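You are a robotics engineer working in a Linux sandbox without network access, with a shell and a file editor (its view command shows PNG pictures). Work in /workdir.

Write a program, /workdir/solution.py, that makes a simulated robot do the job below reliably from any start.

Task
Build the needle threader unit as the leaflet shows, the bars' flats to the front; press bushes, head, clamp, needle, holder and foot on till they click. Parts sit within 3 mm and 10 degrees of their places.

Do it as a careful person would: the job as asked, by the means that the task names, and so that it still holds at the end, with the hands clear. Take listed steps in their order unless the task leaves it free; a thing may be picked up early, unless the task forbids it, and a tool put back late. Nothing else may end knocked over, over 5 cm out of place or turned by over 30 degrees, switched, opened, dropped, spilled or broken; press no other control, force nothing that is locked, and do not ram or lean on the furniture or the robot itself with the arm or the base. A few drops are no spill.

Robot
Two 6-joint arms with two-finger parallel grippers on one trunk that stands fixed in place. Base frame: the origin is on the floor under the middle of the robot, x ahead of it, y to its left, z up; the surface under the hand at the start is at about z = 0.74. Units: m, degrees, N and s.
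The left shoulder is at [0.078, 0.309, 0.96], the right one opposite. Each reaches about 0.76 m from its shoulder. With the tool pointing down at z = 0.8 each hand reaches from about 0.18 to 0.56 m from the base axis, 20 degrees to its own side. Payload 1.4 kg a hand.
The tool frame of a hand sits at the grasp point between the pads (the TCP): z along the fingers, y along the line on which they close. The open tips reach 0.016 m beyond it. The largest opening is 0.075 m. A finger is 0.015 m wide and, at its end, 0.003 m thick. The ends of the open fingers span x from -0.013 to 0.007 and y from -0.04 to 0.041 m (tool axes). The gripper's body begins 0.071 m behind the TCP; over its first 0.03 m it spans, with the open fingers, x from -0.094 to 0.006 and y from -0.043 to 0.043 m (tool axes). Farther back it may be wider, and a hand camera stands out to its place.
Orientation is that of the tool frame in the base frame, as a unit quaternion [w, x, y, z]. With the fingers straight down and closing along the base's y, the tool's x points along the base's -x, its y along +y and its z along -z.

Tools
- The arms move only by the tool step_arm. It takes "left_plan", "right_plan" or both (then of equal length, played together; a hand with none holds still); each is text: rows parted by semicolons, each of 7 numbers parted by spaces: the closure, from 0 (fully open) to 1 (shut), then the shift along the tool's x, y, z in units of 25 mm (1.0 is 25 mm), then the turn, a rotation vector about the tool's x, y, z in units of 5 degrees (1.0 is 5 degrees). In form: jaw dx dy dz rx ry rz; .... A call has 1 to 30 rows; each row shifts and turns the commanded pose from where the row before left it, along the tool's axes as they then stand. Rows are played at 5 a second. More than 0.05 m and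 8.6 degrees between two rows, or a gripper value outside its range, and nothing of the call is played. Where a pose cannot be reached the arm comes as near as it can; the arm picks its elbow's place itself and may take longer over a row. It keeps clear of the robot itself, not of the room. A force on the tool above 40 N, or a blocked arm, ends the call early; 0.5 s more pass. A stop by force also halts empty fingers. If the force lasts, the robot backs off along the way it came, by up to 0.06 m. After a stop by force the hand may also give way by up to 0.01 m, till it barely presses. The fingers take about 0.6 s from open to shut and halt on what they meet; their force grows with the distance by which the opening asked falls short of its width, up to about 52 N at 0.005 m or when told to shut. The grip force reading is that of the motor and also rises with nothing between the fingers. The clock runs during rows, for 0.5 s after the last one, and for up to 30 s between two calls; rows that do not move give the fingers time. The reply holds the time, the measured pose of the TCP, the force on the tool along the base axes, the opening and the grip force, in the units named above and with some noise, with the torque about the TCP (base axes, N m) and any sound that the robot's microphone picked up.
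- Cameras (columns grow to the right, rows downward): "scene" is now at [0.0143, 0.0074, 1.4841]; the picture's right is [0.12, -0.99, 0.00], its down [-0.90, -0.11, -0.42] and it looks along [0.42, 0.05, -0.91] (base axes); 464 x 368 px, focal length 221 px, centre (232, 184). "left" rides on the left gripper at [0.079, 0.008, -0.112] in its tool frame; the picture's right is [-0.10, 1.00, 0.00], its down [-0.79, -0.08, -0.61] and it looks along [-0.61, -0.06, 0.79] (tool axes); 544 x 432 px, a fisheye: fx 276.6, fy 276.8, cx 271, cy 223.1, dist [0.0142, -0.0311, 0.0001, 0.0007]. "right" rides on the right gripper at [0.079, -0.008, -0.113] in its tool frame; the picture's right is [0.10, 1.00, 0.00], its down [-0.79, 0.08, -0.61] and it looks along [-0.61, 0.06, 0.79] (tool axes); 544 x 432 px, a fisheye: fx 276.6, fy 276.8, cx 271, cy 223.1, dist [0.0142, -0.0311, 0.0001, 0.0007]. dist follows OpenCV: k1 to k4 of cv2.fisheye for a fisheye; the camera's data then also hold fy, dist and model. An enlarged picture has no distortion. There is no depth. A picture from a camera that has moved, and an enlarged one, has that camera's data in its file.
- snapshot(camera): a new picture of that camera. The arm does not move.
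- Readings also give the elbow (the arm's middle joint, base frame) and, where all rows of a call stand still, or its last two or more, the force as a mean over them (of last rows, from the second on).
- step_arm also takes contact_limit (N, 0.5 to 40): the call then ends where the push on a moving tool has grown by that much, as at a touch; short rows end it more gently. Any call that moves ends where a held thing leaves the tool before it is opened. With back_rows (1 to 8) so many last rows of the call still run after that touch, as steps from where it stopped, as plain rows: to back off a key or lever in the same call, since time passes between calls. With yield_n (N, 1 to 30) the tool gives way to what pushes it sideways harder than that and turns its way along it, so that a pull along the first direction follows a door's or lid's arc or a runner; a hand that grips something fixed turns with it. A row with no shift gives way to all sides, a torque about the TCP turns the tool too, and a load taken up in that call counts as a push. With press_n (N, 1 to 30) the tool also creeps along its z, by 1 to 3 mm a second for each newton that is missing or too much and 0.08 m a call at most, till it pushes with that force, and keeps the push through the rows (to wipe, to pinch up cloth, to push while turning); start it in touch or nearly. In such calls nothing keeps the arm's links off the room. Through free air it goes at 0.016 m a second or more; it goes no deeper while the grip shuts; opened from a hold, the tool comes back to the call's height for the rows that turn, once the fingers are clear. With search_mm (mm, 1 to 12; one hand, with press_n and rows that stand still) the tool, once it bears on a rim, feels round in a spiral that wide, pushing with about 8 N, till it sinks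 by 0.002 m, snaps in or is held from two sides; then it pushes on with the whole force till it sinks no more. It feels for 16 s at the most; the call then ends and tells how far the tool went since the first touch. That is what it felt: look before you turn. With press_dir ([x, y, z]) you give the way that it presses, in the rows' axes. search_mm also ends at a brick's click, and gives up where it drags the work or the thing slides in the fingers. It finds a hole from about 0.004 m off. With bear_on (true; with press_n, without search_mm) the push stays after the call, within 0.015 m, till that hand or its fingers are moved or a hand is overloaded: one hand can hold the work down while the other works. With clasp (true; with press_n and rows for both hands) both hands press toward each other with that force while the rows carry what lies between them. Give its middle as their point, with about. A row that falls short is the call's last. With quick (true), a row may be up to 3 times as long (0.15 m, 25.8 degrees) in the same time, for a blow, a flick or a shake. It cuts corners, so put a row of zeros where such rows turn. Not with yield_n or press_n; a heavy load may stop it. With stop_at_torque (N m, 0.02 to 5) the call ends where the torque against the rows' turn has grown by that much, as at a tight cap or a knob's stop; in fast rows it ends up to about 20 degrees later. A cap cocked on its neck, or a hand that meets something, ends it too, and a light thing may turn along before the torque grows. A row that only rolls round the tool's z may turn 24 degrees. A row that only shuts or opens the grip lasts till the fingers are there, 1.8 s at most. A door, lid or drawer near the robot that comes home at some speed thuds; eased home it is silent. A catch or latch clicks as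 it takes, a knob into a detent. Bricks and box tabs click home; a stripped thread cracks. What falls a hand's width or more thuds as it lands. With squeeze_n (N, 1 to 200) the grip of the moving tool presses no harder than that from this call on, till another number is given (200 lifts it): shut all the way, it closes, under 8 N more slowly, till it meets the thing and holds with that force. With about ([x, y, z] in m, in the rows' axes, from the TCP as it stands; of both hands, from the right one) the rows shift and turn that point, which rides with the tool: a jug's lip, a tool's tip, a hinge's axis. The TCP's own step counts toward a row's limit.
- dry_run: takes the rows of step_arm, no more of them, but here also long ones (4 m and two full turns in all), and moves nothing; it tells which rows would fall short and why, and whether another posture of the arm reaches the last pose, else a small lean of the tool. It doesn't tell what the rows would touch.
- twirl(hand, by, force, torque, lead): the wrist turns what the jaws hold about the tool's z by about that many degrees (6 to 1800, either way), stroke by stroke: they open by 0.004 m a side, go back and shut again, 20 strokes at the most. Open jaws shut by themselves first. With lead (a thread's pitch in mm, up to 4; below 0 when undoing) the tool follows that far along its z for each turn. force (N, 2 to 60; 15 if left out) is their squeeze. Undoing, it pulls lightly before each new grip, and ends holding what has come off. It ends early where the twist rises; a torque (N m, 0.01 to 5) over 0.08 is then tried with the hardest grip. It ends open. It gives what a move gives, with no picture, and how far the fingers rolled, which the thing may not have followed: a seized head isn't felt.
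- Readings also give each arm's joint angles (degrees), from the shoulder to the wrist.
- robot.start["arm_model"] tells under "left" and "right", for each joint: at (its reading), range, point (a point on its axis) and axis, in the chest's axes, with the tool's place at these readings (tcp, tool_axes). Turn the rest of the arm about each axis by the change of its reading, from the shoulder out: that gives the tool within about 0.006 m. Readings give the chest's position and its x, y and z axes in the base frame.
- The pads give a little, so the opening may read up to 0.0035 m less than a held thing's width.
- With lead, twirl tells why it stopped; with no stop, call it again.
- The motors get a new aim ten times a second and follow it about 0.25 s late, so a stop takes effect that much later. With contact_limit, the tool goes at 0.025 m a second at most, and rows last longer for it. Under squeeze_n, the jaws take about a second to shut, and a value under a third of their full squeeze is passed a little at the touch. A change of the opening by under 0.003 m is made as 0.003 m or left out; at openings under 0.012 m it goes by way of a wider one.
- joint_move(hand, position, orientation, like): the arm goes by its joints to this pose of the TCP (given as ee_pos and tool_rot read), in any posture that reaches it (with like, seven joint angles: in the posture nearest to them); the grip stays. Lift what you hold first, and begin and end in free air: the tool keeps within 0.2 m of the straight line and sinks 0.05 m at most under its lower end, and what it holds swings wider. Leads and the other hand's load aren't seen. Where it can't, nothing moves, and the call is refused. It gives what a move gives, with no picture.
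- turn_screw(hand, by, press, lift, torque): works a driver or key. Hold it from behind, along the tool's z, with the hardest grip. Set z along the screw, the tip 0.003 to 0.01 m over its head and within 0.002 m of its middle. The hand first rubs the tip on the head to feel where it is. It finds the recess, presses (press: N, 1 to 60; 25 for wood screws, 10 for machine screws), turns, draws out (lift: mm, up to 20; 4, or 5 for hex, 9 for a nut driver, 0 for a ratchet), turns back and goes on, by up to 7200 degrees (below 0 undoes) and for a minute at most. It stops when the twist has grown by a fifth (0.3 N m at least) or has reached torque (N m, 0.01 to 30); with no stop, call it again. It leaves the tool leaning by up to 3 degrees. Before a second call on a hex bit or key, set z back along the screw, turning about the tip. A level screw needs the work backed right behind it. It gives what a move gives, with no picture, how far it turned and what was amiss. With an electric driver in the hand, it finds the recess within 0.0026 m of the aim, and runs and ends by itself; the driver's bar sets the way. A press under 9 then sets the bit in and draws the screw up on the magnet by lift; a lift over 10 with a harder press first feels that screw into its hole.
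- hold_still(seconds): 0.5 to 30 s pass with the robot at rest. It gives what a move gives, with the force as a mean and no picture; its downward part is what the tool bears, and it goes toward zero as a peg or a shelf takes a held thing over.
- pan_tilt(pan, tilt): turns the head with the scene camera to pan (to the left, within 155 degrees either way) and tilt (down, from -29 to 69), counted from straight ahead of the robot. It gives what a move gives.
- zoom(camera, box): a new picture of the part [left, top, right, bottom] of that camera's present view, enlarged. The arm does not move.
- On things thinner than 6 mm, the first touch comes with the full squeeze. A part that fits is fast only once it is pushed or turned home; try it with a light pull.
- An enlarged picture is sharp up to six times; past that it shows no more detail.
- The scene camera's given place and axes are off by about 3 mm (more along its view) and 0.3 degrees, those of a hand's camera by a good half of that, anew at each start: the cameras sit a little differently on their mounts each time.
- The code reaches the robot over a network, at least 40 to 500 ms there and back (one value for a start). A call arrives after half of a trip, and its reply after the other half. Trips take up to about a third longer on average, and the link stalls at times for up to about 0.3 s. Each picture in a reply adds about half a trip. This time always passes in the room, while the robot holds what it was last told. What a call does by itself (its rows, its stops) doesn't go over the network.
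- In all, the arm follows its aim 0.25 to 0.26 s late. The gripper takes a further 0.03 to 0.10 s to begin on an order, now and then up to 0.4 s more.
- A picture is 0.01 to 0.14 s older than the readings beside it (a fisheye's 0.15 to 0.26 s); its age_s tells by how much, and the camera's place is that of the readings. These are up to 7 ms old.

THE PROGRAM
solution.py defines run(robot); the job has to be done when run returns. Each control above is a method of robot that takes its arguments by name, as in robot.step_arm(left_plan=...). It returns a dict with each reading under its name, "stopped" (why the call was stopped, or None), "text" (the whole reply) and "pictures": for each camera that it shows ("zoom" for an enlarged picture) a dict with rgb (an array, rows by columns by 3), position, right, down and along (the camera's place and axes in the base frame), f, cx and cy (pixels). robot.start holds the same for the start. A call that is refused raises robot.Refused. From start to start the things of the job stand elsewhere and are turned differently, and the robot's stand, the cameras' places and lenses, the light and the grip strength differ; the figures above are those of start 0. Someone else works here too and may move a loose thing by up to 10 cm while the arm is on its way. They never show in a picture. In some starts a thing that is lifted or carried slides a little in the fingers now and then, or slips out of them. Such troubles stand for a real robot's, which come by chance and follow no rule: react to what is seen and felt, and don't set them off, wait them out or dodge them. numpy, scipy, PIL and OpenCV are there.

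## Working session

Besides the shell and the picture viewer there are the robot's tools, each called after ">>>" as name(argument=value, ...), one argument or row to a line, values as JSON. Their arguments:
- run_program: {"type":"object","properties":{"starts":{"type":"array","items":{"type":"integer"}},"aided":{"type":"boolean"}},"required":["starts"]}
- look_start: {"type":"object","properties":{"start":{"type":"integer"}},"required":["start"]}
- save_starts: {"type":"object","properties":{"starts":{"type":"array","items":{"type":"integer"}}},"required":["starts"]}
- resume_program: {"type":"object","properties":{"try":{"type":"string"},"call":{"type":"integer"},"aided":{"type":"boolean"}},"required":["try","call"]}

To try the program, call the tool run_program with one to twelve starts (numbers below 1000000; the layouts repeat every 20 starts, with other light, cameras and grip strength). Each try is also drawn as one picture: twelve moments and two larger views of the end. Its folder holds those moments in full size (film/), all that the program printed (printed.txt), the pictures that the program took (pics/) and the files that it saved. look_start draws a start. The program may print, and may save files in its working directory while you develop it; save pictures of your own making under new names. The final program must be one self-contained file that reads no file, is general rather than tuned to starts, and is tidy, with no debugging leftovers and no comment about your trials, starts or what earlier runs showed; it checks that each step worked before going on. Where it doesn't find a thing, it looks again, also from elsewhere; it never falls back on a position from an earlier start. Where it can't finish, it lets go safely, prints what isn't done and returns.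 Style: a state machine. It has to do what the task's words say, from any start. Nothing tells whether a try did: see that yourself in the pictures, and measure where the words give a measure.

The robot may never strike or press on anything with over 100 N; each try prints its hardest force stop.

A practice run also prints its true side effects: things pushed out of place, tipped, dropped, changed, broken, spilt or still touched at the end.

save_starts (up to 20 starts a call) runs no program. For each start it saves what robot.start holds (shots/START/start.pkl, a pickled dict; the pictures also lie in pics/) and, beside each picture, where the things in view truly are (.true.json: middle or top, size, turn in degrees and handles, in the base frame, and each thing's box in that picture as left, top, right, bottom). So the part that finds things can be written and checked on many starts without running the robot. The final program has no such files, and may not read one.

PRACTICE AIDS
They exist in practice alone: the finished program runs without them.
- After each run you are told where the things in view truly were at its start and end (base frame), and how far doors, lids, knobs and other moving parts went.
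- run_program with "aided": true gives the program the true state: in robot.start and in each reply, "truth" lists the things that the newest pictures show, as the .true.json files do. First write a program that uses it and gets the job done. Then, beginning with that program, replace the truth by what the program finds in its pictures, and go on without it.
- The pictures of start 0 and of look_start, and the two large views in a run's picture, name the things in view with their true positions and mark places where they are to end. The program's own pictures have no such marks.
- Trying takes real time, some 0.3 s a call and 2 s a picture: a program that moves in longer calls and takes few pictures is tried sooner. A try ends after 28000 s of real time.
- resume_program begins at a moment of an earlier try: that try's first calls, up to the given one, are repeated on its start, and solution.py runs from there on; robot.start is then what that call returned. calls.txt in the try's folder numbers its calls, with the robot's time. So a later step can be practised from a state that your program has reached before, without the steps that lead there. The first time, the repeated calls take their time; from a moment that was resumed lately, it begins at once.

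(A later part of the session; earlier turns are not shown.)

```bash
cd /workdir; cat src/s4*.py src/s5*.py
```

```text
# ---------------------------------------------------------------- pictures and edge fitting

def camera_pose(picture):
    axes = np.column_stack([picture['right'], picture['down'], picture['along']])
    return pose(np.array(picture['position']) * 1000, Rotation.from_matrix(axes).as_matrix())


class View:
    """One picture, tied to the body of the camera that took it."""

    BINS = 12

    def __init__(self, picture, camera, offset=None):
        self.camera, self.offset = camera, np.eye(4) if offset is None else offset
        self.rgb = np.asarray(picture['rgb'])
        self.image = self.rgb.astype(np.float32)
        self.size = np.array(self.rgb.shape[1::-1])
        self.focal = np.array([picture['f'], picture.get('fy', picture['f'])])
        self.centre = np.array([picture['cx'], picture['cy']])
        self.dist = picture.get('dist')
        self.spacing = 3.0 if self.focal[0] < 400 else 6.0
        self.maps = {}

    def world(self):
        return self.camera.world() @ self.offset

    def project(self, points):
        local = carry(inverse(self.world()), points)
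        if self.dist is None:
            return self.centre + self.focal * local[..., :2] / np.maximum(local[..., 2:], 1e-3)
        off_axis = np.linalg.norm(local[..., :2], axis=-1, keepdims=True) + 1e-9
        angle = np.minimum(np.arctan2(off_axis, local[..., 2:]), 1.35)
        bent = angle * np.polyval(np.r_[self.dist[::-1], 1], angle ** 2)
        return self.centre + self.focal * local[..., :2] * bent / off_axis

    def rays(self, pixels):
        plane = (np.asarray(pixels, float) - self.centre) / self.focal
        if self.dist is not None:
            plane = cv2.fisheye.undistortPoints(plane.reshape(-1, 1, 2), np.eye(3), np.array(self.dist)).reshape(plane.shape)
        return unit(np.concatenate([plane, np.ones_like(plane[..., :1])], axis=-1)) @ self.world()[:3, :3].T

    def on_level(self, pixels, height):
        eye, rays = self.world()[:3, 3], self.rays(pixels)
        return eye + rays * (height - eye[2]) / np.minimum(rays[..., 2:], -1e-3)

    def contains(self, pixels, margin=4):
        inside = np.all((pixels > margin) & (pixels < self.size - margin), axis=-1)
        if self.dist is not None:
            inside &= np.linalg.norm((pixels - self.centre) / self.focal, axis=-1) < 1.0
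        return inside

    def takes_in(self, body):
        """Whether some of the body may be in the picture."""
        points = carry(body.world(), body.shape.dots[::5])
        return np.any(self.contains(self.project(points), -60) & ((points - self.world()[:3, 3]) @ self.world()[:3, 2] > 0))

    def box_round(self, places, width, shape=1.0):
        """A box for an enlargement: at least so wide, round the places, and shape times as high as wide."""
        pixels = np.clip(self.project(np.reshape(places, (-1, 3))), 0, self.size)
        size = min(max(width, np.ptp(pixels, axis=0).max() + 0.6 * width), self.size.min()) * np.array([1, shape])
        corner = np.clip((pixels.min(0) + pixels.max(0) - size) / 2, 0, self.size - size).astype(int)
        return [int(v) for v in (*corner, *(corner + size))]

    def cover(self, bodies, rim=0):
        """A mask of the pixels that the bodies cover, widened by a rim."""
        mask = np.zeros(self.rgb.shape[:2], np.uint8)
        for body in bodies:
            for solid in body.shape.solids:
                cv2.fillConvexPoly(mask, cv2.convexHull(self.project(carry(body.world(), solid.points)).clip(-3000, 3000).astype(np.int32)), 1)
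        return cv2.dilate(mask, np.ones((rim + 1, rim + 1)))

    def outline(self, body):
        """Evenly spaced points on those edges of the body that face the camera."""
        shape, T = body.shape, body.world()
        eye = carry(inverse(T), self.world()[:3, 3])
        start, span = shape.edges[:, :3], shape.edges[:, 3:6]
        sight = eye - start
        first, second = (np.einsum('ij,ij->i', sight, shape.edges[:, k:k + 3]) > 0 for k in (6, 9))
        which = np.flatnonzero((first != second) | (first & shape.crease) | (shape.edges[:, 13] != 0))
        ends = self.project(carry(T, np.stack([start[which], start[which] + span[which]])))
        lengths = np.linalg.norm(ends[1] - ends[0], axis=1) * self.contains(ends, -30).all(0)
        total = np.cumsum(lengths)
        marks = np.arange(self.spacing / 2, lengths.sum(), self.spacing)
        index = np.searchsorted(total, marks)
        fraction, which = 1 - (total[index] - marks) / lengths[index], which[index]
        points = start[which] + span[which] * fraction[:, None]
        points += unit(np.cross(span[which], sight[which])) * shape.edges[which, 13:]
        rim = first[which] != second[which]
        return dict(points=carry(T, points), along=unit(span[which]) @ T[:3, :3].T, sunk=shape.edges[which, 12],
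                    weight=body.weight * np.where(rim, 1.0, 0.6), piece=which, fraction=fraction)

    def samples(self, bodies, obstacles):
        """The visible edge points of the bodies; 'owner' tells whose each is."""
        parts = [self.outline(body) for body in bodies]
        found = {key: np.concatenate([p[key] for p in parts]) for key in parts[0]}
        found['owner'] = np.repeat(np.arange(len(bodies)), [len(p['sunk']) for p in parts])
        keep = self.contains(self.project(found['points']))
        origins = found['points'] + found['sunk'][:, None] * UP
        for other in obstacles:
            back = inverse(other.world())
            keep[keep] = ~other.shape.hides(carry(back, origins[keep]), carry(back, self.world()[:3, 3]))
        return {key: value[keep] for key, value in found.items()}

    def linearise(self, points, along, riders, free):
        """Pixels of the points, their edge normals, and how the pixels follow steps of the free bodies."""
        pixels = self.project(points)
        rate = np.stack([self.project(points + 0.01 * e) - pixels for e in np.eye(3)], axis=2) / 0.01
        tangent = unit(np.einsum('nij,nj->ni', rate, along))
        columns = []
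        for body, rides in zip(free, riders):
            T = body.world()
            sign = rides.astype(float) - self.camera.rides_on(body)
            spin = np.cross((points - T[:3, 3])[:, None], rate)
            columns.append(np.concatenate([rate @ T[:3, :3], spin @ T[:3, :3]], axis=2) * sign[:, None, None])
        return pixels, np.c_[-tangent[:, 1], tangent[:, 0]], np.concatenate(columns or [rate[..., :0]], axis=2)

    def edges_across(self, pixels, normals, reach):
        """Offsets and strengths (0 to 1) of the picture's edges along the normals through the pixels."""
        offsets = np.arange(-reach - 2, reach + 3, dtype=np.float32)
        tangents = np.c_[normals[:, 1], -normals[:, 0]]
        lines = []
        for side in np.array([-0.4, 0, 0.4]) * self.spacing:
            grid = ((pixels + side * tangents - 0.5)[:, None] + normals[:, None] * offsets[:, None]).astype(np.float32)
            lines.append(cv2.remap(self.image, grid, None, cv2.INTER_CUBIC, borderMode=cv2.BORDER_REPLICATE))
        mean = sum(lines) / 3
        across = np.linalg.norm(mean[:, 2:] - mean[:, :-2], axis=2) / 2
        lengthwise = np.linalg.norm(lines[2] - lines[0], axis=2)[:, 2:-2] / (0.8 * self.spacing)
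        before, middle, after = across[:, :-2], across[:, 1:-1], across[:, 2:]
        peak = (middle > before) & (middle >= after)
        shift = 0.5 * (before - after) / np.minimum(before - 2 * middle + after, -1e-6)
        clear = np.maximum(middle - 1.5 * lengthwise, 0) ** 2 * 121 / (mean[:, 2:-2].mean(2).clip(0) + 12)
        return offsets[2:-2] + np.clip(shift, -0.5, 0.5), peak * clear / (clear + 60)

    @staticmethod
    def bins(normals):
        return np.round(np.arctan2(normals[:, 1], normals[:, 0]) / np.pi * View.BINS).astype(int) % View.BINS

    def closeness(self, width):
        """For each direction, a map of how near an edge of that direction is, less what chance gives."""
        if 'edges' not in self.maps:
            dx, dy = (cv2.Scharr(22 * np.sqrt(self.image + 12), cv2.CV_32F, *order) / 32 for order in ((1, 0), (0, 1)))
            strongest = np.argmax(dx * dx + dy * dy, axis=2)[..., None]
            dx, dy = (np.take_along_axis(d, strongest, 2)[..., 0] for d in (dx, dy))
            found = cv2.Canny((dx * 16).astype(np.int16), (dy * 16).astype(np.int16), 60, 100, L2gradient=True) > 0
            angle = np.arctan2(dy, dx) / np.pi * self.BINS
            self.maps['edges'] = [cv2.distanceTransform((~(found & (np.abs((angle - k + self.BINS / 2) % self.BINS - self.BINS / 2) < 1)))
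                                                        .astype(np.uint8), cv2.DIST_L2, 3).clip(0, 999).astype(np.float16) for k in range(self.BINS)]
        if self.maps.get('width') != width:
            near = (np.maximum(1 - d.astype(np.float32) / float(2 * width), 0) for d in self.maps['edges'])
            window = (int(10 * width) | 1,) * 2
            self.maps.update(width=width, closeness=np.array([(n - 0.7 * cv2.blur(n, window)).astype(np.float16) for n in near]))
        return self.maps['closeness']


class Fit:
    """Moves the free bodies, within their covariances, till the model's edges lie on the pictures' edges."""

    def __init__(self, views, bodies, obstacles, free):
        self.views, self.bodies, self.obstacles, self.free = views, bodies, obstacles, free
        self.priors = [body.local for body in free]
        self.resample()

    def resample(self):
        self.sets = []
        for view in self.views:
            found = view.samples(self.bodies, self.obstacles)
            frames = np.array([inverse(body.world()) for body in self.bodies])[found['owner']]
            found['points'] = np.einsum('nij,nj->ni', frames[:, :3, :3], found['points']) + frames[:, :3, 3]
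            found['along'] = np.einsum('nij,nj->ni', frames[:, :3, :3], found['along'])
            found['weight'] /= np.sqrt(1 + np.bincount(found['owner'])[found['owner']] / 60)
            if len(found['owner']):
                self.sets.append((view, found))

    def linearise(self, view, found):
        frames = np.array([body.world() for body in self.bodies])[found['owner']]
        points = np.einsum('nij,nj->ni', frames[:, :3, :3], found['points']) + frames[:, :3, 3]
        along = np.einsum('nij,nj->ni', frames[:, :3, :3], found['along'])
        riders = [np.array([body.rides_on(f) for body in self.bodies])[found['owner']] for f in self.free]
        return view.linearise(points, along, riders, self.free)

    def prior(self):
        """The free bodies' offsets from their priors, and the inverse of their joint covariance."""
        information = np.zeros((6 * len(self.free),) * 2)
        for k, body in enumerate(self.free):
            information[6 * k:6 * k + 6, 6 * k:6 * k + 6] = np.linalg.inv(body.cov)
        return np.concatenate([step_between(p, body.local) for p, body in zip(self.priors, self.free)]), information

    def move(self, step):
        for k, body in enumerate(self.free):
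            body.local = stepped(body.local, step[6 * k:6 * k + 6])

    def solve(self, loose=()):
        """Searches as widely as the covariances call for, then refines; the loose bodies are freed for that last part."""
        cov = block_diag(*(body.cov for body in self.free))
        blur = max([0] + [np.sqrt(np.percentile(np.einsum('nij,jk,nik->n', rates, cov, rates), 80))
                          for rates in (self.linearise(view, found)[2] for view, found in self.sets)])
        if blur > 2:
            self.search([width for width in (24, 12, 6) if width < 0.9 * blur] + [3])
        self.free, self.priors = self.free + list(loose), self.priors + [body.local for body in loose]
        self.refine([4, 3, 2, 1.5, 1, 1] if loose else [3, 2, 1.5, 1, 1])

    def search(self, widths, count=1500):
        """A coarse-to-fine random search of the whole prior, for poses that are many pixels off."""
        random = np.random.default_rng(0)
        offset, information = self.prior()
        terms, stiffness = [], 0
        for view, found in self.sets:
            pixels, normals, rates = self.linearise(view, found)
            pick = random.permutation(len(pixels))[:400]
            bins = View.bins(normals[pick])
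            terms.append((view, pixels[pick].astype(np.float32), rates[pick].astype(np.float32), bins, found['weight'][pick]))
            across = np.einsum('ni,nij->nj', normals, rates)
            stiffness = stiffness + across.T @ across / len(across) / len(self.sets)
        if not terms:
            return
        steps = random.multivariate_normal(-offset, np.linalg.inv(information), 2 * count)
        for width in np.repeat(widths, 2):
            score = -0.25 * np.einsum('ni,ij,nj->n', steps + offset, information, steps + offset)
            for view, pixels, rates, bins, weight in terms:
                u, v = (np.clip(pixels[:, k] + steps.astype(np.float32) @ rates[:, k].T, 0, view.size[k] - 1).astype(int) for k in (0, 1))
                score += view.closeness(width)[bins, v, u] @ weight * 100 / (weight.sum() + 30)
            best = steps[np.argsort(-score)[:count // 25]]
            jitter = np.linalg.inv(4 * information + 8 * stiffness / width ** 2)
            steps = np.r_[best, np.repeat(best, 24, axis=0) + random.multivariate_normal(0 * offset, jitter, 24 * len(best))]
        self.move(steps[0])
        self.resample()

    def refine(self, widths):
        """Gauss-Newton with soft matches that narrow from width to width."""
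        for width in widths:
            offset, information = self.prior()
            terms = []
            for view, found in self.sets:
                pixels, normals, rates = self.linearise(view, found)
                terms.append((np.einsum('ni,nij->nj', normals, rates), found['weight'],
                              *view.edges_across(pixels, normals, int(3 * width + 1))))
            step, total = 0 * offset, information
            for _ in range(4):
                total, pull = information.copy(), -information @ offset
                for rates, weight, places, strengths in terms:
                    match = strengths * np.exp(-0.5 * ((places - (rates @ step)[:, None]) / width) ** 2)
                    match *= (weight / (match.sum(1) + 0.15) / max(width, 1.0) ** 2)[:, None]
                    total += (rates.T * match.sum(1)) @ rates
                    pull += rates.T @ (match * places).sum(1)
                step = np.linalg.solve(total, pull)
            self.move(step)
        self.cov = np.linalg.inv(total)

    def support(self, bodies, step=None):
        """The share of those bodies' visible edges that the pictures show, beyond chance, and their number.

        With a step of the free bodies, only the edges count that it would shift.
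        """
        hits, chance, count = 0.0, 0.0, 0
        for view, found in self.sets:
            pixels, normals, rates = self.linearise(view, found)
            mine = np.array([body in bodies for body in self.bodies])[found['owner']]
< truncated lines 260-275 >
... the tug of one row that just breaks it loose
SCATTER = np.array([0.08, 0.13, 0.13, 0.14, 0.1, 0.08]) * DEG     # how much the step that follows a tug varies
BACKLASH = np.array([0.1, 0, 0, 0, 0.06, 0.03]) * DEG
FLEX = 0.04                                                      # the share of a motor's pull that shows in its reading alone
FINGER_SECTIONS = ((15.5, -3.6, 6.2, 0, 3), (4.4, -15, 6.3, 0, 4.9), (-11.7, -32, 6.3, 0.4, 7.7), (-52, -75, 7, 2.7, 23.8), (-68, -88, 7, 2.7, 24))


def drag(q):
    """How the joints' friction compares with the usual: the shoulder's grows with its load."""
    return 1 + np.eye(6)[1] * 0.75 * (np.sin(q[1]) - 0.45)


def finger_shape(sign):
    rings = [[(x, sign * y, z) for x, y in ((back, inner), (front, inner), (front, outer), (back, outer))]
             for z, back, front, inner, outer in FINGER_SECTIONS]
    return Shape(Solid(rings[:3]), Solid(rings[2:]))


def palm_shape(side):
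    """The gripper's body, the wrist and the camera on its stalk."""
    return Shape(box(-96, 8, -46, 46, -105, -69), box(-83, 0, -39, 39, -215, -105),
                 box(62, 96, 7 * side - 16, 7 * side + 16, -134, -100), beam(-10, 7 * side, -170, 79, 7 * side, -122, 20, 20))


class ArmErrors:
    """A Kalman filter for how the hand's true pose differs from the one that the motors report.

    Its state: joint offsets, joint sag, a twist of the tool, a shift of the base, and a
    remainder that fades as the hand moves on.
    """

    REMAINDER = spread(1.2, 0.3)

    def __init__(self, side):
        self.side, self.state, self.last = side, np.zeros(30), None
        self.cov = block_diag(np.eye(6) * (1.5 * DEG) ** 2, np.eye(6) * (0.7 * DEG) ** 2, spread(6, 3), spread(4, 0.3), self.REMAINDER)

    def fade(self, T):
        step = np.full(6, np.inf) if self.last is None else step_between(self.last, T)
        return np.exp(-np.linalg.norm(step[:3]) / 400 - np.linalg.norm(step[3:]) / 1.5)

    def true_pose(self, q):
        offsets, sag, twist, base, remainder = self.state.reshape(5, 6)
        bent = forward(self.side, q + offsets + sag * jacobian(self.side, q)[2] / 400)
        return stepped(stepped(np.eye(4), base) @ bent, twist + remainder * self.fade(forward(self.side, q)))

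    def joints_for(self, T):
        """The readings at which the hand truly has this pose, or None beyond its reach."""
        read = T
        for _ in range(3):
            q = joints(self.side, read)
            if q is None:
                return None
            read = read @ inverse(self.true_pose(q)) @ T
        return joints(self.side, read)

    def doubt(self):
        """Allows for a knock: the board may have slid, or the arm have shifted in its play."""
        self.cov[18:, 18:] += block_diag(spread([8, 8, 0.5], [0.05, 0.05, 1]), spread(3, 0.7))

    def predict(self, q):
        """Carries the filter to these readings; gives the covariance of the hand's pose."""
        T, J = forward(self.side, q), jacobian(self.side, q)
        fade, self.last = self.fade(T), T
        scale = np.r_[np.ones(24), np.full(6, fade)]
        self.state, self.cov = self.state * scale, self.cov * np.outer(scale, scale)
        back = block_diag(T[:3, :3].T, T[:3, :3].T)
        play = back @ J * (0.6 * BACKLASH + 0.025 * DEG)
        self.cov[24:, 24:] += (1 - fade ** 2) * self.REMAINDER + spread(0.15, 0.05) + play @ play.T
        base = np.block([[np.eye(3), np.cross(np.eye(3), T[:3, 3]).T], [np.zeros((3, 3)), np.eye(3)]])
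        self.rates = np.c_[back @ J, back @ J * J[2] / 400, np.eye(6), back @ base, np.eye(6)]
        return self.rates @ self.cov @ self.rates.T

    def correct(self, q, seen, cov):
        """Takes in the pose and covariance that a fit made of the predicted ones."""
        before = self.rates @ self.cov @ self.rates.T
        gain = self.cov @ self.rates.T @ np.linalg.inv(before)
        for _ in range(3):
            self.state = self.state + gain @ step_between(self.true_pose(q), seen)
        self.cov = self.cov - gain @ (before - cov) @ gain.T


class Interrupted(Exception):
    """A call to the robot ended before its last row."""


class Hand:
    """One arm, steered in joint angles, with its gripper and camera."""

    def __init__(self, robot, name):
        self.robot, self.name, self.side = robot, name, 1 if name == 'left' else -1
        self.errors = ArmErrors(self.side)
        self.tool = Body(name, np.eye(4), None, palm_shape(self.side))
        self.fingers = [Body('finger', np.eye(4), self.tool, finger_shape(sign)) for sign in (1, -1)]
        self.screens = self.fingers + [Body('palm', np.eye(4), self.tool, Shape(box(-100, 12, -52, 52, -105, -66)))]
        self.rest = joints(self.side, pose((250, 520 * self.side, 1000), tool_axes(45 * self.side, 10)))
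        self.lag, self.tug = LAG.copy(), TUG.copy()
        self.closure, self.aim = 0.0, None
        self.clicks = 0     # push fits heard going home, less those heard coming out
        self.take(robot.start)
        self.mount = inverse(forward(self.side, self.q)) @ camera_pose(robot.start['pictures'][name])
        self.camera = Body('camera', self.mount, self.tool)
        self.lens = View(robot.start['pictures'][name], self.camera)

    # readings

    def take(self, reply):
        """Takes in a reply; the joint angles are coarse, so the tool's position refines them."""
        self.posture = reply[self.name + '_joint angles']
        mirror = np.array([1, 0, 0, 0, 1, 1]) * (self.side > 0)
        angles = (np.delete(self.posture, 2) * (1 - 2 * mirror) + 180 * mirror * np.eye(6)[4]) * DEG
        J, miss = jacobian(self.side, angles)[:3], np.array(reply[self.name + '_ee_pos']) * 1000 - forward(self.side, angles)[:3, 3]
        self.locate(angles + J.T @ np.linalg.solve(J @ J.T + np.eye(3) * 150 ** 2, miss))
        self.gap = reply[self.name + '_finger_gap'] * 1000
        sounds = ''.join(re.findall('heard:.*', reply.get('text', '')))
        self.clicks += len(re.findall('click|snap', sounds)) - sounds.count('pop')
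        self.force = np.array(reply.get(self.name + '_mean force', reply[self.name + '_force']))
        self.fingers[0].local, self.fingers[1].local = pose((0, self.gap / 2, 0)), pose((0, -self.gap / 2, 0))

    def locate(self, reading):
        """Takes in the angles that the motors report; with no aim known, the aim is taken to be there."""
        self.aim = reading if self.aim is None else self.aim
        pull = self.aim - reading
        self.q = reading - FLEX * pull - BACKLASH * np.clip(pull / (0.35 * LAG[0]), -1, 1)
        self.tool.local = self.errors.true_pose(self.q)
        self.misread = inverse(self.tool.local) @ forward(self.side, reading)

    def margin(self, T):
        """How far, in degrees, the joints stay from their stops when the hand has this pose."""
        return joint_margin(joints(self.side, T @ self.misread))

    def view(self, box=None):
        """A new picture, whole or enlarged."""
        if box is None:
            picture = self.robot.snapshot(camera=self.name)['pictures'][self.name]
        else:
            picture = self.robot.zoom(camera=self.name, box=box)['pictures']['zoom']
        self.locate(joints(self.side, camera_pose(picture) @ inverse(self.mount)))
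        return View(picture, self.camera)

    def calibrate(self):
        """Finds how the camera sits on its mount from the outlines of the fingers."""
        self.camera.cov = spread([1.5, 1.5, 3], 0.17)
        for gap in (45, 14):
            self.open_to(gap)
            self.wait(0.5)
            fit = Fit([self.view([172, 160, 372, 360])], self.fingers, self.fingers, [self.camera])
            fit.solve()
            self.camera.cov = fit.cov + spread(0.1, 0.01)

    # calls

    def play(self, aims, **options):
        """Sends one row for each of the joint aims."""
        rows = []
        for aim in aims:
            aim = np.clip(aim, JOINT_RANGE[:, 0] + DEG, JOINT_RANGE[:, 1] - DEG)
            step = step_between(forward(self.side, self.aim), forward(self.side, aim))
            count = int(max(np.linalg.norm(step[:3]) / 40, np.linalg.norm(step[3:]) / (6.5 * DEG))) + 1
            poses = [forward(self.side, q) for q in np.linspace(self.aim, aim, count + 1)]
            rows += [step_between(*pair) / np.repeat([25, 5 * DEG], 3) for pair in zip(poses, poses[1:])]
            self.aim = aim
        astray = False
        for first in range(0, len(rows), 30):
            plan = '; '.join(' '.join(f'{value:.5f}' for value in (self.closure, *row)) for row in rows[first:first + 30])
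            reply = self.robot.step_arm(**{self.name + '_plan': plan}, **options)
            self.aim = None if reply['stopped'] else self.aim
            self.take(reply)
            if reply['stopped']:
                self.wait(0.5)
                self.jump(self.q)
                raise Interrupted(reply['stopped'])
            astray |= 'out of reach' in reply['text']
        if astray:
            self.jump(self.q)

    def wait(self, seconds):
        self.take(self.robot.hold_still(seconds=seconds))

    def jump(self, q):
        """Goes to these joint angles by the robot's own path, which also settles where its aim is."""
        T = forward(self.side, q)
        x, y, z, w = Rotation.from_matrix(T[:3, :3]).as_quat()
        reply = self.robot.joint_move(hand=self.name, position=list(T[:3, 3] / 1000), orientation=[w, x, y, z], like=list(self.posture))
        self.aim = q
        self.take(reply)

    def open_to(self, gap):
        self.closure = float(np.clip(1 - gap / OPENING, 0, 1))
        self.play([self.aim] * 3)

    def grip(self, force):
        self.closure = 1.0
        self.play([self.aim] * 7, squeeze_n=force)

    # motions

    def lead(self, change, q):
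        """How far ahead the joints must aim to make this change."""
        return np.where(change > 0, *self.lag) * drag(q) * np.clip(change / (0.3 * DEG), -1, 1)

    def leg(self, start, end, pace):
        """Aims that ease the joints from start to end, at about pace mm a row."""
        step = step_between(forward(self.side, start), forward(self.side, end))
        count = int(max(np.linalg.norm(step[:3]), 250 * np.abs(end - start).max()) / pace) + 2
        shares = np.linspace(0, 1, count + 1)
        lead = self.lead(end - start, end)
        return [start + 0.8 * self.lead(end - start, start)] + [start + lead + (end - start) * (s + s * s * (3 - 2 * s)) / 2 for s in shares[1:]] + [end + lead]

    def learn(self, change, end):
        """Corrects the lags by how far short of its end a free motion stopped."""
        for row, sign in enumerate((1, -1)):
            self.lag[row] = np.clip(self.lag[row] + 0.45 * sign * (end - self.q) * (sign * change > 0.4 * DEG), 0.4 * LAG[row], 1.8 * LAG[row])

    def travel(self, path, pace=20):
        """Follows the path and comes to rest at its end."""
        starts = [self.q] + path[:-1]
        aims = [aim for start, end in zip(starts, path) for aim in self.leg(start, end, pace)]
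        self.play(aims + [aims[-1], path[-1] + 0.3 * (aims[-1] - path[-1])])
        self.learn(path[-1] - starts[-1], path[-1])

    def slide(self, goal, pace=5, free=True):
        """Goes to the goal in a straight line."""
        start = self.tool.local
        step = step_between(start, goal)
        count = int(max(np.linalg.norm(step[:3]), 200 * np.linalg.norm(step[3:])) / pace) + 2
        path = [self.errors.joints_for(stepped(start, step * share)) for share in np.linspace(0, 1, count + 1)]
        if any(q is None for q in path):
            raise Interrupted('out of reach')
        leads = self.lead(np.diff(path, axis=0) * count, path[-1])
        aims = [path[0] + 0.8 * leads[0], *(path[1:] + leads)]
        self.play(aims + [aims[-1], aims[-1], path[-1] + 0.3 * leads[-1]])
        if free:
            self.learn(path[-1] - path[0], path[-1])

    def miss(self, goal, point):
        """What the hand lacks of the goal at a point (tool axes), and how each joint moves it there."""
        T, J = self.tool.local, jacobian(self.side, self.q)
        J[:3] += np.cross(J[3:].T, T[:3, :3] @ point).T
        return np.r_[carry(goal, point) - carry(T, point), T[:3, :3] @ step_between(T, goal)[3:]], J

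    def jerk(self, change):
        """The offsets of the aims, for one row, that shift the joints by this little."""
        return np.sign(change) * np.where(change > 0, *self.tug) * drag(self.q) + change / 0.85

    def nudge(self, change):
        """Shifts the joints a little by a short tug, and learns from the outcome how hard to tug."""
        base, balance = self.q, np.subtract(*(self.lag - LAG)) / 2
        self.play([base + balance + self.jerk(change)] + [base + balance + change] * 2)
        if np.abs(self.q - base - change).max() > 2.5 * DEG:
            return self.jump(self.q)
        short = (change - self.q + base) * np.sign(change)
        more = np.where(short > 0.75 * np.abs(change), 0.3 * DEG + 0.5 * short, 0.6 * short)
        self.tug = np.clip(self.tug + np.array([change > 0, change < 0]) * more, 0.5 * TUG, 2.6 * TUG)

    def settle(self, goal, point, slack, twist=2.5):
        """Nudges a point of the hand to where the goal has it; gives how far it was off, counted in slacks.

        The columns of slack span the error that may stay; twist is the turn about the vertical that may stay, in degrees.
        """
        scale = block_diag(np.linalg.inv(slack), np.diag(1 / (np.array([1.4, 1.4, twist]) * DEG)))
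        first = np.linalg.norm(scale @ self.miss(goal, point)[0])
        for attempt in range(14):
            wanted, rates = (scale @ term for term in self.miss(goal, point))
            choices = []
            for subset in range(1, 64):
                used = rates * (subset >> np.arange(6) & 1)
                change = np.linalg.lstsq(used, wanted, rcond=None)[0]
                noise = np.linalg.norm(used, axis=0) * (SCATTER + 0.1 * np.abs(change))
                choices.append((np.sum((used @ change - wanted) ** 2) + 0.5 * noise @ noise, change * (np.abs(change) > 0.05 * DEG)))
            left, change = min(choices, key=lambda choice: choice[0])
            if wanted @ wanted < max(1 + attempt / 10, left + 0.2) or not change.any():
                break
            self.nudge(change * min(0.9, 1.5 * DEG / np.abs(change).max()))
        return first

    def wiggle(self, radius):
        """Stirs the fingertips round a small square with the wrist, while the aims' push goes on."""
        base = self.aim
        steps = [self.jerk(np.eye(6)[joint] * sign * radius / lever) for sign in (1, -1, 0.3) for joint, lever in ((3, 240), (4, 180))]
        self.play([aim for step in steps for aim in (base + step, base)] + [base])

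    def pushing(self, point, force):
        """The offsets of the joints' aims that make a point of the hand push straight down."""
        return -force * self.miss(self.tool.local, point)[1][2] / STIFFNESS
```

```bash
cd /workdir; cat src/s6*.py src/s7*.py
```

```text
# ---------------------------------------------------------------- the bench: where things are, and finding them

def resting_poses(part):
    """The poses in which the part can lie on a level surface at height zero."""
    hulls = [ConvexHull(solid.points) for solid in part.shape.solids if solid.planes is not None or isinstance(solid, Wire)]
    centre = np.average([h.points.mean(0) for h in hulls], axis=0, weights=[h.volume for h in hulls])
    points = part.shape.points - centre
    poses = []
    for down in ConvexHull(points).equations[:, :3]:
        axes = levelling(-down)
        rocked = unit(np.c_[circle(0, 0, 0.12, 16), -np.ones(16)]) @ axes
        stable = (points @ rocked.T).max(0).min() > (points @ down).max() - 0.005
        if stable and all(abs(down[2] + T[2, 2]) > 0.2 if part.yaws is None else -down @ T[2, :3] < 0.9 for T in poses):
            poses.append(pose(-axes @ centre * [1, 1, 0] - UP * (part.shape.points @ axes[2]).min(), axes))
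    return poses


def settled(part, T):
    """The pose in which the part comes to rest when it is let go at T, touching a level surface."""
    up = min((rest[2, :3] for rest in resting_poses(part)), key=lambda up: abs(tilt(T) - np.arccos(up[2].clip(-1, 1)) / DEG) if part.yaws is None else -up @ T[2, :3])
    if part.yaws is None:
        up = np.r_[unit(T[2, :2]) * np.linalg.norm(up[:2]), up[2]]
    rest = pose(T[:3, 3], levelling(T[:3, :3] @ up) @ T[:3, :3])
    return raised(rest, carry(T, part.shape.points)[:, 2].min() - carry(rest, part.shape.points)[:, 2].min())


def levelling(direction):
    """The least turn that makes this direction point up."""
    axis = np.cross(direction, UP)
    return turn((unit(axis) if np.linalg.norm(axis) > 1e-6 else np.eye(3)[1]) * np.arccos(np.clip(direction[2], -1, 1)))


def upright(T):
    """The pose with its lean taken out."""
    return pose(T[:3, 3], levelling(T[:3, 2]) @ T[:3, :3])


def tilt(T):
    """The angle, in degrees, between the pose's z and the vertical."""
    return np.arccos(np.clip(T[2, 2], -1, 1)) / DEG


class Bench:
    """The board with its stands, the frame and the parts."""

    def __init__(self, robot):
        self.robot = robot
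        shapes = make_shapes()
        self.board = Body('board', np.eye(4), None, shapes['mat'], weight=0.3)
        self.stands, self.frame, self.room = (Body(name, np.eye(4), self.board, shapes[name]) for name in ('stands', 'frame', 'room'))
        self.plate = Body('plate', np.eye(4), None, Shape(box(-120, 163, -420, 420, 835, 869)))
        self.parts = make_parts()
        for part in self.parts:
            part.shape = shapes['bush' if 'bush' in part.name else part.name.replace(' ', '_')]
            if part.home:
                part.put(self.board, pose(part.home))
        self.named = {body.name: body for body in self.parts + [self.frame]}
        self.frame.seat = np.eye(4)
        self.rods = [self.named[name] for name in ('presser bar', 'needle bar', 'shaft')]

    def things(self, but=None):
        return [self.board, self.stands, self.frame] + [part for part in self.parts if part.known and part is not but]

    def obstacles(self, but=None):
        return self.things(but)[1:] + [self.room, self.plate]

    def seat_place(self, part, height=0.0):
        """Where the part's origin is when it is so high over its seat, as its carrier now stands."""
        carrier = self.named[part.onto]
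        return carry(carrier.world() @ inverse(carrier.seat), part.seat[:3, 3] + height * UP)

    def push_fit_under(self, part):
        """The fitted push fit that the work on this part is likeliest to pull out."""
        return min((other for other in self.parts if other.press and other.done), key=lambda other: np.linalg.norm((other.seat - part.seat)[:2, 3]))

    def off_board(self, places):
        """How far outside the board's outline the places are; below zero on it."""
        x, y, _ = carry(inverse(self.board.local), places).T
        return np.maximum(np.abs(x + 25) - 150, np.abs(y) - 310)

    # the head's camera

    def view(self, camera=None, box=None):
        if box is None:
            picture = self.robot.snapshot(camera='scene')['pictures']['scene']
        else:
            picture = self.robot.zoom(camera='scene', box=box)['pictures']['zoom']
        return View(picture, camera or Body('head', camera_pose(picture)))

    def face(self, place):
        self.robot.pan_tilt(pan=np.arctan2(place[1], place[0]) / DEG, tilt=min(np.arctan2(730, np.hypot(*place[:2])) / DEG, 68))

    def close_up(self, whole, place, width):
        return self.view(whole.camera, whole.box_round(place, width, 0.79))

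    def guess_board(self, view):
        """A rough pose of the board from the green patch that is most like it."""
        red, green, blue = cv2.GaussianBlur(view.image, (0, 0), 1).transpose(2, 0, 1)
        guesses = []
        for limit in np.linspace(-0.04, 0.1, 8):
            count, labels, stats, _ = cv2.connectedComponentsWithStats(((green - red > limit * (green + red)) & (green > 1.1 * blue)).astype(np.uint8))
            for k in np.flatnonzero(stats[1:, cv2.CC_STAT_AREA] > 1500) + 1:
                points = view.on_level(np.argwhere(labels == k)[:, ::-1] + 0.5, BOARD_HEIGHT)[:, :2].astype(np.float32)
                yaw = ((cv2.minAreaRect(points)[2] + 45) % 90 - 45) * DEG
                (near, right), (far, left) = np.percentile(points @ about(2, yaw)[:2, :2], [0.2, 99.8], axis=0)
                misfit = abs(left - right - 606) + max(far - near - 290, 0.3 * (290 - far + near))
                guesses.append((misfit, pose(about(2, yaw) @ [far - 118, (left + right) / 2, BOARD_HEIGHT], about(2, yaw))))
        return min(guesses, key=lambda guess: guess[0], default=(np.inf, None))

    def find_board(self):
        for pan, tilt in ((0, 60), (25, 58), (-25, 58), (0, 45)):
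            self.robot.pan_tilt(pan=pan, tilt=tilt)
            whole = self.view()
            misfit, guess = self.guess_board(whole)
            if misfit < 80:
                self.board.local, self.board.cov = guess, spread([12, 12, 2], [0.2, 0.2, 2])
                fit = Fit([self.close_up(whole, guess[:3, 3], 170)], self.things(), self.things() + [self.plate], [self.board])
                fit.search([8, 4, 2])
                fit.refine([2, 1.5, 1, 1])
                if fit.support([self.stands, self.frame])[0] > 0.2:
                    self.board.local = upright(self.board.local)
                    return True
        return False

    # loose parts

    def scale(self, view):
        """Pixels to the mm on the bench, in the middle of the picture."""
        return view.focal[0] / np.linalg.norm(view.on_level(view.size / 2, BOARD_HEIGHT) - view.world()[:3, 3])

    def contrast(self, view):
        """A map, from 0 to 1, of how much each pixel stands out from its surroundings."""
        if 'contrast' not in view.maps:
            smooth = cv2.GaussianBlur(view.rgb, (0, 0), 0.8)
            change = np.log(smooth + 15.0) - np.log(cv2.medianBlur(smooth, min(2 * int(23 * self.scale(view)) + 1, 255)) + 15.0)
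            light = change.mean(2)
            view.maps['contrast'] = np.clip(np.maximum(np.abs(light) / 0.3, np.linalg.norm(change - light[..., None], axis=2) / 0.16) - 0.5, 0, 1)
        return view.maps['contrast']

    def strangers(self, view, others):
        """Pixels at which something lies that the model does not explain, the most marked first."""
        scale, known = self.scale(view), view.cover(others + self.things()[1:] + [self.plate], 4)
        for solid in self.board.shape.solids[0], self.room.shape.solids[1]:
            for ring in solid.points.reshape(2, -1, 3):
                cv2.polylines(known, [view.project(carry(self.board.local, ring)).astype(np.int32)], True, 1, 3)
        marked = cv2.GaussianBlur(self.contrast(view) * (1 - known), (0, 0), 4 * scale)
        rows, columns = np.nonzero((marked > 0.1) & (marked == cv2.dilate(marked, np.ones((int(14 * scale) | 1,) * 2))))
        return np.c_[columns, rows][np.argsort(-marked[rows, columns])] + 0.5

    def match(self, part, view, place, radius, others):
        """Lays the part, within radius of the place, in the resting pose that fits the picture best; gives how well."""
        around = others + [body for body in self.things(part) if body is self.board or body.shape.reaches(body.world(), place, 110)]
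        part.parent, part.cov = None, spread(1.5, 6)
        grid = np.mgrid[-1:1:17j, -1:1:17j, 0:1].reshape(3, -1).T * radius
        width = max(round(np.ptp(view.project(place + grid[:2]), axis=0).max()), 2)
        trials = []
        for rest, floor in product(resting_poses(part), (0.2, TABLE)):
            middle, level = carry(rest, sum(part.shape.bounds) / 2), self.board.local[2, 3] + floor
            spot = view.on_level(view.project(place), level + middle[2])
            possible = self.off_board(spot + grid) > 4 if floor == TABLE else self.off_board(spot + grid) < 4
            for yaw in range(0, 1 if part.yaws is None and abs(rest[2, 2]) > 0.99 else 360, 15) if possible.any() else ():
                part.local = pose(spot, about(2, yaw * DEG)) @ pose(-middle) @ rest
                found = view.samples([part], [part] + around)
                if len(found['owner']) > 8:
                    pixels, normals, _ = view.linearise(found['points'], found['along'], [], [])
                    shifts = view.project(spot + grid[possible]) - view.project(spot)
                    u, v = np.clip(pixels + shifts[:, None], 0, view.size - 1).astype(int).transpose(2, 0, 1)
                    scores = view.closeness(width)[View.bins(normals), v, u] @ found['weight'] / (found['weight'].sum() + 10)
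                    trials.append((scores.max(), pose(grid[possible][scores.argmax()]) @ part.local))
        results = [(0, part.local)]
        for _, part.local in sorted(trials, key=lambda trial: -trial[0])[:6]:
            part.cov = lying_spread(part.local, radius / 8, 6)
            fit = Fit([view], [part], [part] + around, [part])
            fit.refine([width, width / 2 + 0.5, 1.5, 1])
            fit.resample()
            share, count = fit.support([part])
            filled = np.average(self.contrast(view), weights=view.cover([part]) + 1e-9)
            results.append((share * count / (count + 15) * min(filled / 0.4, 1), part.local))
        quality, part.local = max(results, key=lambda result: result[0])
        return quality

    def patches(self):
        """Places round which enlarged pictures cover the board and the table near it."""
        return carry(self.board.local, [(x, y, 0) for x in (-110, 100) for y in (-235, 0, 235)])

    def overview(self, others):
        """Pictures of all patches from the head."""
        self.face(self.board.local[:3, 3])
        whole = self.view()
        whole.camera.cov = spread(6, 0.4)
        views = [self.close_up(whole, place, 110) for place in self.patches()]
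        fit = Fit(views, self.things(), self.things() + others + [self.plate], [whole.camera])
        fit.search([10, 6, 3])
        fit.refine([2, 1.5, 1, 1])
        return views

    def scan(self, part, views, others):
        """The poses at which the pictures may show the loose part, the likeliest first."""
        finds = []
        for view in views:
            pixels = [pixel for pixel in self.strangers(view, others) if view.contains(pixel, 12) and ('bush' not in part.name or bronze(view, pixel))]
            places = [view.on_level(pixel, BOARD_HEIGHT + 4) for pixel in pixels]
            for place in [place for place in places if self.off_board(place) < 110 and carry(inverse(self.board.local), place)[0] < 190][:10]:
                finds.append((self.match(part, view, place, 9, others) + 0.08 * (tilt(part.local) < 10), part.local))
        places = [place for quality, place in sorted(finds, key=lambda find: -find[0]) if quality > 0.25]
        return [place for k, place in enumerate(places) if all(np.linalg.norm(place[:3, 3] - better[:3, 3]) > 22 for better in places[:k])]


def lying_spread(T, shift, degrees):
    """The covariance, in its own axes, of a pose that is only free to slide and swivel on a level surface."""
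    back = block_diag(T[:3, :3].T, T[:3, :3].T)
    return back @ spread([shift, shift, 0.3], [1.5, 1.5, degrees]) @ back.T


def bronze(view, pixel):
    red, green, blue = cv2.getRectSubPix(view.image, (15, 15), tuple(pixel)).transpose(2, 0, 1)
    return np.mean((red > 1.12 * green) & (green > 1.45 * blue)) > 0.25


# ---------------------------------------------------------------- planning grips and routes

LANDING_LEANS = range(-32, 46, 4)
LYING = 12      # the cost of leaving a part lying

def grip_pose(part, yaw, lean):
    """The tool's pose, in the part's axes, for a grip from that direction."""
    axes = tool_axes(yaw, lean)
    place = part.grip - axes @ [5.4 - 4.2 * max(0, 1 - lean / 30), 0, 15.5]
    place[2] = part.grip[2] - min(axes[2] @ [x, 0, 15.5] for x in (-3.6, 6.2))
    return pose(place, axes)


class Space:
    """The room that the things on the bench leave to a hand; where it is tight, less is spared and more grips are tried."""

    def __init__(self, bodies, tight=False):
        self.bodies, self.tight = bodies, tight
        self.frames = [inverse(body.world()) for body in self.bodies]
        self.yaws = range(-180, 180, 4 if tight else 15)

    def clear(self, place, radius):
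        return all(body.shape.distance(carry(back, [place]), radius) >= radius for body, back in zip(self.bodies, self.frames) if body.name != 'room')

    def room(self, hand, T, opening, limit, held=None):
        """The least room round the hand at pose T; the palm is given some more than the fingers."""
        pieces = [(finger.shape, T @ pose((0, sign * opening / 2, 0)), 0) for finger, sign in zip(hand.fingers, (1, -1))]
        pieces += [(hand.tool.shape, T, -2 if self.tight else 9)] + ([(held.shape, T @ held.local, 0)] if held else [])
        return min(self.arm_room(hand, T, limit), *(body.shape.gap(shape, back @ place, limit + extra) - extra
                                                    for shape, place, extra in pieces for body, back in zip(self.bodies, self.frames)))

    def arm_room(self, hand, T, limit):
        """The least room round the forearm and the wrist."""
        q, radius = joints(hand.side, T @ hand.misread), 40 if self.tight else 48
        if q is None:
            return limit
        elbow, wrist, centre = joint_frames(hand.side, q)[0][2:5]
        points = np.r_[np.linspace(elbow, wrist, 9), np.linspace(wrist, centre, 3)[1:]]
        return min(body.shape.distance(carry(back, points), limit + radius) for body, back in zip(self.bodies, self.frames)) - radius

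    def hidden(self, eye, place):
        """The share of the surroundings of a place that is hidden from the eye."""
        points = place + np.c_[circle(0, 0, 8, 8), np.ones(8)]
        return np.any([body.shape.hides(carry(back, points), carry(back, eye)) for body, back in zip(self.bodies, self.frames)], axis=0).mean()

    def route(self, hand, goal, opening, held=None):
        """Joint angles to pass on a free way to the goal, or None."""
        ends = hand.tool.local, goal
        last = hand.errors.joints_for(goal)
        if last is None:
            return None
        rooms = [min(self.room(hand, T, opening, 25, held) - 1.5, 16) for T in ends]
        ample, widening = (13, [0.05, 0.05, 0]) if self.tight else (22, [0.2, 0.2, 0.04])

        def free(path):
            for start, end in zip([hand.q] + path, path):
                for q in np.linspace(start, end, int(np.abs(end - start).max() / (1.5 * DEG)) + 2)[1:]:
                    T = hand.errors.true_pose(q)
                    need = min(ample, *(room + np.linalg.norm((T[:3, 3] - E[:3, 3]) * widening) for room, E in zip(rooms, ends)))
                    if self.room(hand, T, opening, need + 1, held) < need:
                        return False
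            return True

        def over(T, height, inward):
            place = T[:3, 3] + unit(np.r_[60 - T[0, 3], 300 * hand.side - T[1, 3], 0]) * inward
            for lean in (0, 12, 24, 36, -12, -24):
                via = pose((*place[:2], max(height, place[2])), turn(np.cross(unit(T[:3, 3] - [60, 300 * hand.side, 0]), UP) * lean * DEG) @ T[:3, :3])
                if hand.margin(via) > 3:
                    return [hand.errors.joints_for(via)]
            return []

        if free([last]):
            return [last]
        for height in np.arange(min(T[2, 3] for T in ends) + 35, 1150, 35):
            for inward in (0, 60, -40):
                first, second = (over(T, height, inward) if inward or height > T[2, 3] + 10 else [] for T in ends)
                for path in (first, second, first + second):
                    if path and free(path + [last]):
                        return path + [last]
        return None


class Station:
    """A grip on a part at one end of its journey, with what speaks against it."""

    def __init__(self, hand, part, place, grip, rise, fitting=False):
        self.hand, self.part, self.place, self.grip, self.rise, self.fitting = hand, part, place, grip, rise, fitting
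        self.tool, self.gate, self.cost, self.checked = place @ grip, rise - 12, np.inf, False
        self.width = self.opening = self.way_out = self.stand_off = None
        if hand.margin(self.tool) < 0:
            return
        q, high = (hand.errors.joints_for(T) for T in (self.tool, raised(self.tool, rise)))
        margin = min(joint_margin(q), joint_margin(high))
        if margin > 3:
            strain = -(part.press + 3) * jacobian(hand.side, q)[2] / STIFFNESS * bool(fitting and part.press)
            stretch = np.exp((45 * DEG - min(q[2], high[2])) / (12 * DEG))
            if joint_margin(q + strain) > 2:
                self.cost = (4 * np.exp(-(margin - 3) / 7) + (10 if fitting else 2) * stretch + ((q[4] - np.pi / 2) / DEG / 50) ** 2 + (q[5] / DEG / 80) ** 2
                             + np.sum((strain[3:] / (12 * DEG)) ** 2) + np.linalg.norm(self.tool[:2, 3] - [60, 300 * hand.side]) / 400
                             + sum(1.5 for T in part.failures if np.abs(step_between(T, self.tool) / np.repeat([15, 7 * DEG], 3)).max() < 1))

    def fits(self, gap):
        """Whether fingers that have closed to this gap may hold the part."""
        return max(self.part.width - 3.5 if tilt(self.place) < 15 else self.part.width / 2 - 0.8, 0.2) < gap < self.width + 1.5

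    def backed(self, T, distance=None):
        return pose(self.way_out * (distance or self.stand_off)) @ T

    def slack(self):
        """The error with which the fingers may close: along them, across them and upward."""
        across = self.tool[:3, 1]
        return np.column_stack([1.2 * np.cross(across, UP), 0.7 * across, UP * (2 if self.part.lift > 20 else 0.6)])

    def find_way_out(self, space):
        """Chooses the fingers' opening and the shortest straight way that takes them clear of the part; gives its cost."""
        hand, whole = self.hand, Space(space.bodies + [Body('part', self.place, None, self.part.shape)], space.tight)
        ways = [way for angle in (0, 25, -25, 50) for way in [self.tool[:3, :3] @ about(1, -angle * DEG) @ -UP] if way[2] > 0.15]
        for play in (14, 10, 7):
            self.opening = max(self.width + play, 13)
            if space.room(hand, self.tool, self.opening + 2, 1) < 0.6:
                continue
            for self.stand_off in (35, 50, 65, 80):
                for self.way_out in ways:
                    end = self.backed(self.tool)
                    if hand.margin(end) > 3 and whole.room(hand, end, self.opening, 13) > 12 and all(
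                            space.room(hand, self.backed(self.tool, d), self.opening + 2 + min(d / 10, 3), 4) > min(0.6 + d / 15, 3)
                            for d in np.arange(4, self.stand_off, 6)):
                        return (14 - play) / 3 + self.stand_off / 60
        return np.inf

    def check(self, space):
        """Adds what the neighbours have against it: the fingers' play and the camera's view."""
        self.checked, hand = True, self.hand
        self.width = self.part.width if abs(self.grip[2, 1]) < 0.5 else np.ptp(self.part.shape.points @ self.grip[:3, 1])
        heights = np.r_[np.arange(0, self.rise, 6), self.rise]
        if any(space.room(hand, raised(self.tool, h), self.width, 2) < 0.6 + min(h / 10, 1) for h in heights):
            self.cost = np.inf
        else:
            self.cost += self.find_way_out(space) + 4 * sum(space.hidden(carry(T, hand.mount[:3, 3]), carry(T @ inverse(self.grip), self.part.grip))
                                                            for T in (raised(self.tool, self.rise), self.tool))


def cheapest(pairs, space):
    """Yields the possible pairs of stations, given as (extra cost, pick, place), the best first."""
    while pairs := [pair for pair in pairs if pair[1].cost + pair[2].cost < np.inf]:
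        best = _, pick, place = min(pairs, key=lambda pair: pair[0] + pair[1].cost + pair[2].cost)
        if pick.checked and place.checked:
            pairs.remove(best)
            yield pick, place
        else:
            (place if pick.checked else pick).check(space)


def plan_transfer(bench, hands, part, space, start):
    """The best pair of stations for taking the upright part from start to its seat, or None."""
    seat, pairs = bench.frame.world() @ part.seat, []
    for hand in hands:
        for lean in (0, 4, 8, 12, 16, 20, 25, 30, 35, 40, 45, 50):
            picks = [Station(hand, part, start, grip_pose(part, yaw, lean), part.lift) for yaw in part.yaws or space.yaws]
            places = [Station(hand, part, seat, grip_pose(part, yaw, lean), part.gate + 12, True) for yaw in part.yaws or range(-180, 180, 15)]
            combined = zip(picks, places) if part.yaws else ((a, b) for a in picks if a.cost < np.inf for b in places)
            pairs += [(((lean - 25) / 18) ** 2, a, b) for a, b in combined]
    return next(cheapest(pairs, space), None)


def loose_grips(part, start, space):
    """Grips on a part in any resting pose, in its axes, each with how far it is off the middle; the fingers close along the floor."""
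    if tilt(start) < 15:
        return [(0, grip_pose(part, yaw, lean)) for yaw in part.yaws or space.yaws for lean in (0, 10, 20, 30, 40, 50)]
    heading, floor = np.arctan2(start[1, 2], start[0, 2]) / DEG, carry(start, part.shape.points)[:, 2].min()
    grips = []
    for yaw in range(-180, 180, 15) if tilt(start) > 165 else heading + np.arange(0, 360, 90):
        for lean, ahead, above in product(range(-32, 46, 7), *([(0, 3, 6), (2, 5)] if space.tight else [(0,), (2,)])):
            axes = tool_axes(yaw, lean)
            middle = part.grip + 2.4 * UP if abs(start[:3, 2] @ axes[:, 1]) < 0.5 else sum(part.shape.bounds) / 2
            tool = pose(carry(start, middle) - axes @ [1.3, 0, 11] + np.cross(axes[:, 1], UP) * ahead, axes)
            lowest = carry(tool, [(-3.6, 0, 15.5), (6.2, 0, 15.5)])[:, 2].min()
            grips.append((ahead + above, inverse(start) @ raised(tool, max(floor + above - lowest, 0))))
    return grips


def landing_cost(grip, lean):
    """What speaks against letting go of a part with the hand leaning so: it should come to stand, or else to lie."""
    angle = tilt(tool_axes(0, lean) @ grip[:3, :3].T)
    return angle / 5 if angle < 16 else LYING + abs(angle - 78) / 8 if 45 < angle < 120 else np.inf


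def relay_picks(bench, hands, part, space, start, limit=np.inf):
    """Yields the stations for picking up a part that is to be set down again, the most promising first."""
    picks = []
    for off, grip in loose_grips(part, start, space):
        cost = min(landing_cost(grip, lean) for lean in LANDING_LEANS)
        picks += [(cost + off / 2, pick, pick) for hand in hands if cost < limit for pick in [Station(hand, part, start, grip, part.lift)]]
    return (pick for pick, _ in cheapest(picks, space))


def plan_relay(bench, hands, part, space, start):
    """The best pair of stations for setting the part down on the board, more upright or handier than it is, or None."""
    radius = 15 + np.ptp(part.shape.points[:, :2], axis=0).max() / 2
    spots = [spot for spot in carry(bench.board.local, np.mgrid[-155:101:25, -275:276:25, 0:1].reshape(3, -1).T + 0.2 * UP) if space.clear(spot + 6 * UP, radius)]
    for pick in islice(relay_picks(bench, hands, part, space, start), 6):
        hand, grip, pairs = pick.hand, pick.grip, []
        handy = np.array([330, 150 * hand.side, BOARD_HEIGHT])
        for spot in sorted(spots, key=lambda spot: np.linalg.norm(spot - handy))[:60:4]:
            bearing = np.arctan2(spot[1] - 300 * hand.side, spot[0] - 60) / DEG
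            for yaw in bearing + np.array([0, -50, 50, -95, 95]):
                for lean in sorted(LANDING_LEANS, key=lambda lean: landing_cost(grip, lean))[:4]:
                    place = pose(spot, tool_axes(yaw, lean) @ grip[:3, :3].T)
                    place = raised(place, spot[2] - carry(place, part.shape.points)[:, 2].min())
                    pairs.append((landing_cost(grip, lean) + np.linalg.norm(spot - handy) / 100, pick, Station(hand, part, place, grip, 20)))
        tried = []
        for _, place in cheapest(pairs, space):
            rest = settled(part, place.place)
            if all(np.abs(rest - other)[:3, 3].max() > 30 or rest[:3, 2] @ other[:3, 2] < 0.9 for other in tried):
                if plan_transfer(bench, hands, part, space, rest) if tilt(rest) < 15 else any(relay_picks(bench, hands, part, space, rest, LYING)):
                    return pick, place
                tried.append(rest)
            if len(tried) > 4:
                break
    return None


def plan_move(bench, hands, part):
    """The stations for the part's next move: to its seat if that can be, and with room to spare if that can be."""
    start = part.world()
    for loose in bench.rods:
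        loose.local = loose.seat if loose.done else loose.local
    for space in Space(bench.obstacles(part)), Space(bench.obstacles(part), tight=True):
        stations = tilt(start) < 15 and plan_transfer(bench, hands, part, space, start) or plan_relay(bench, hands, part, space, start)
        if stations:
            return stations
    return None
```

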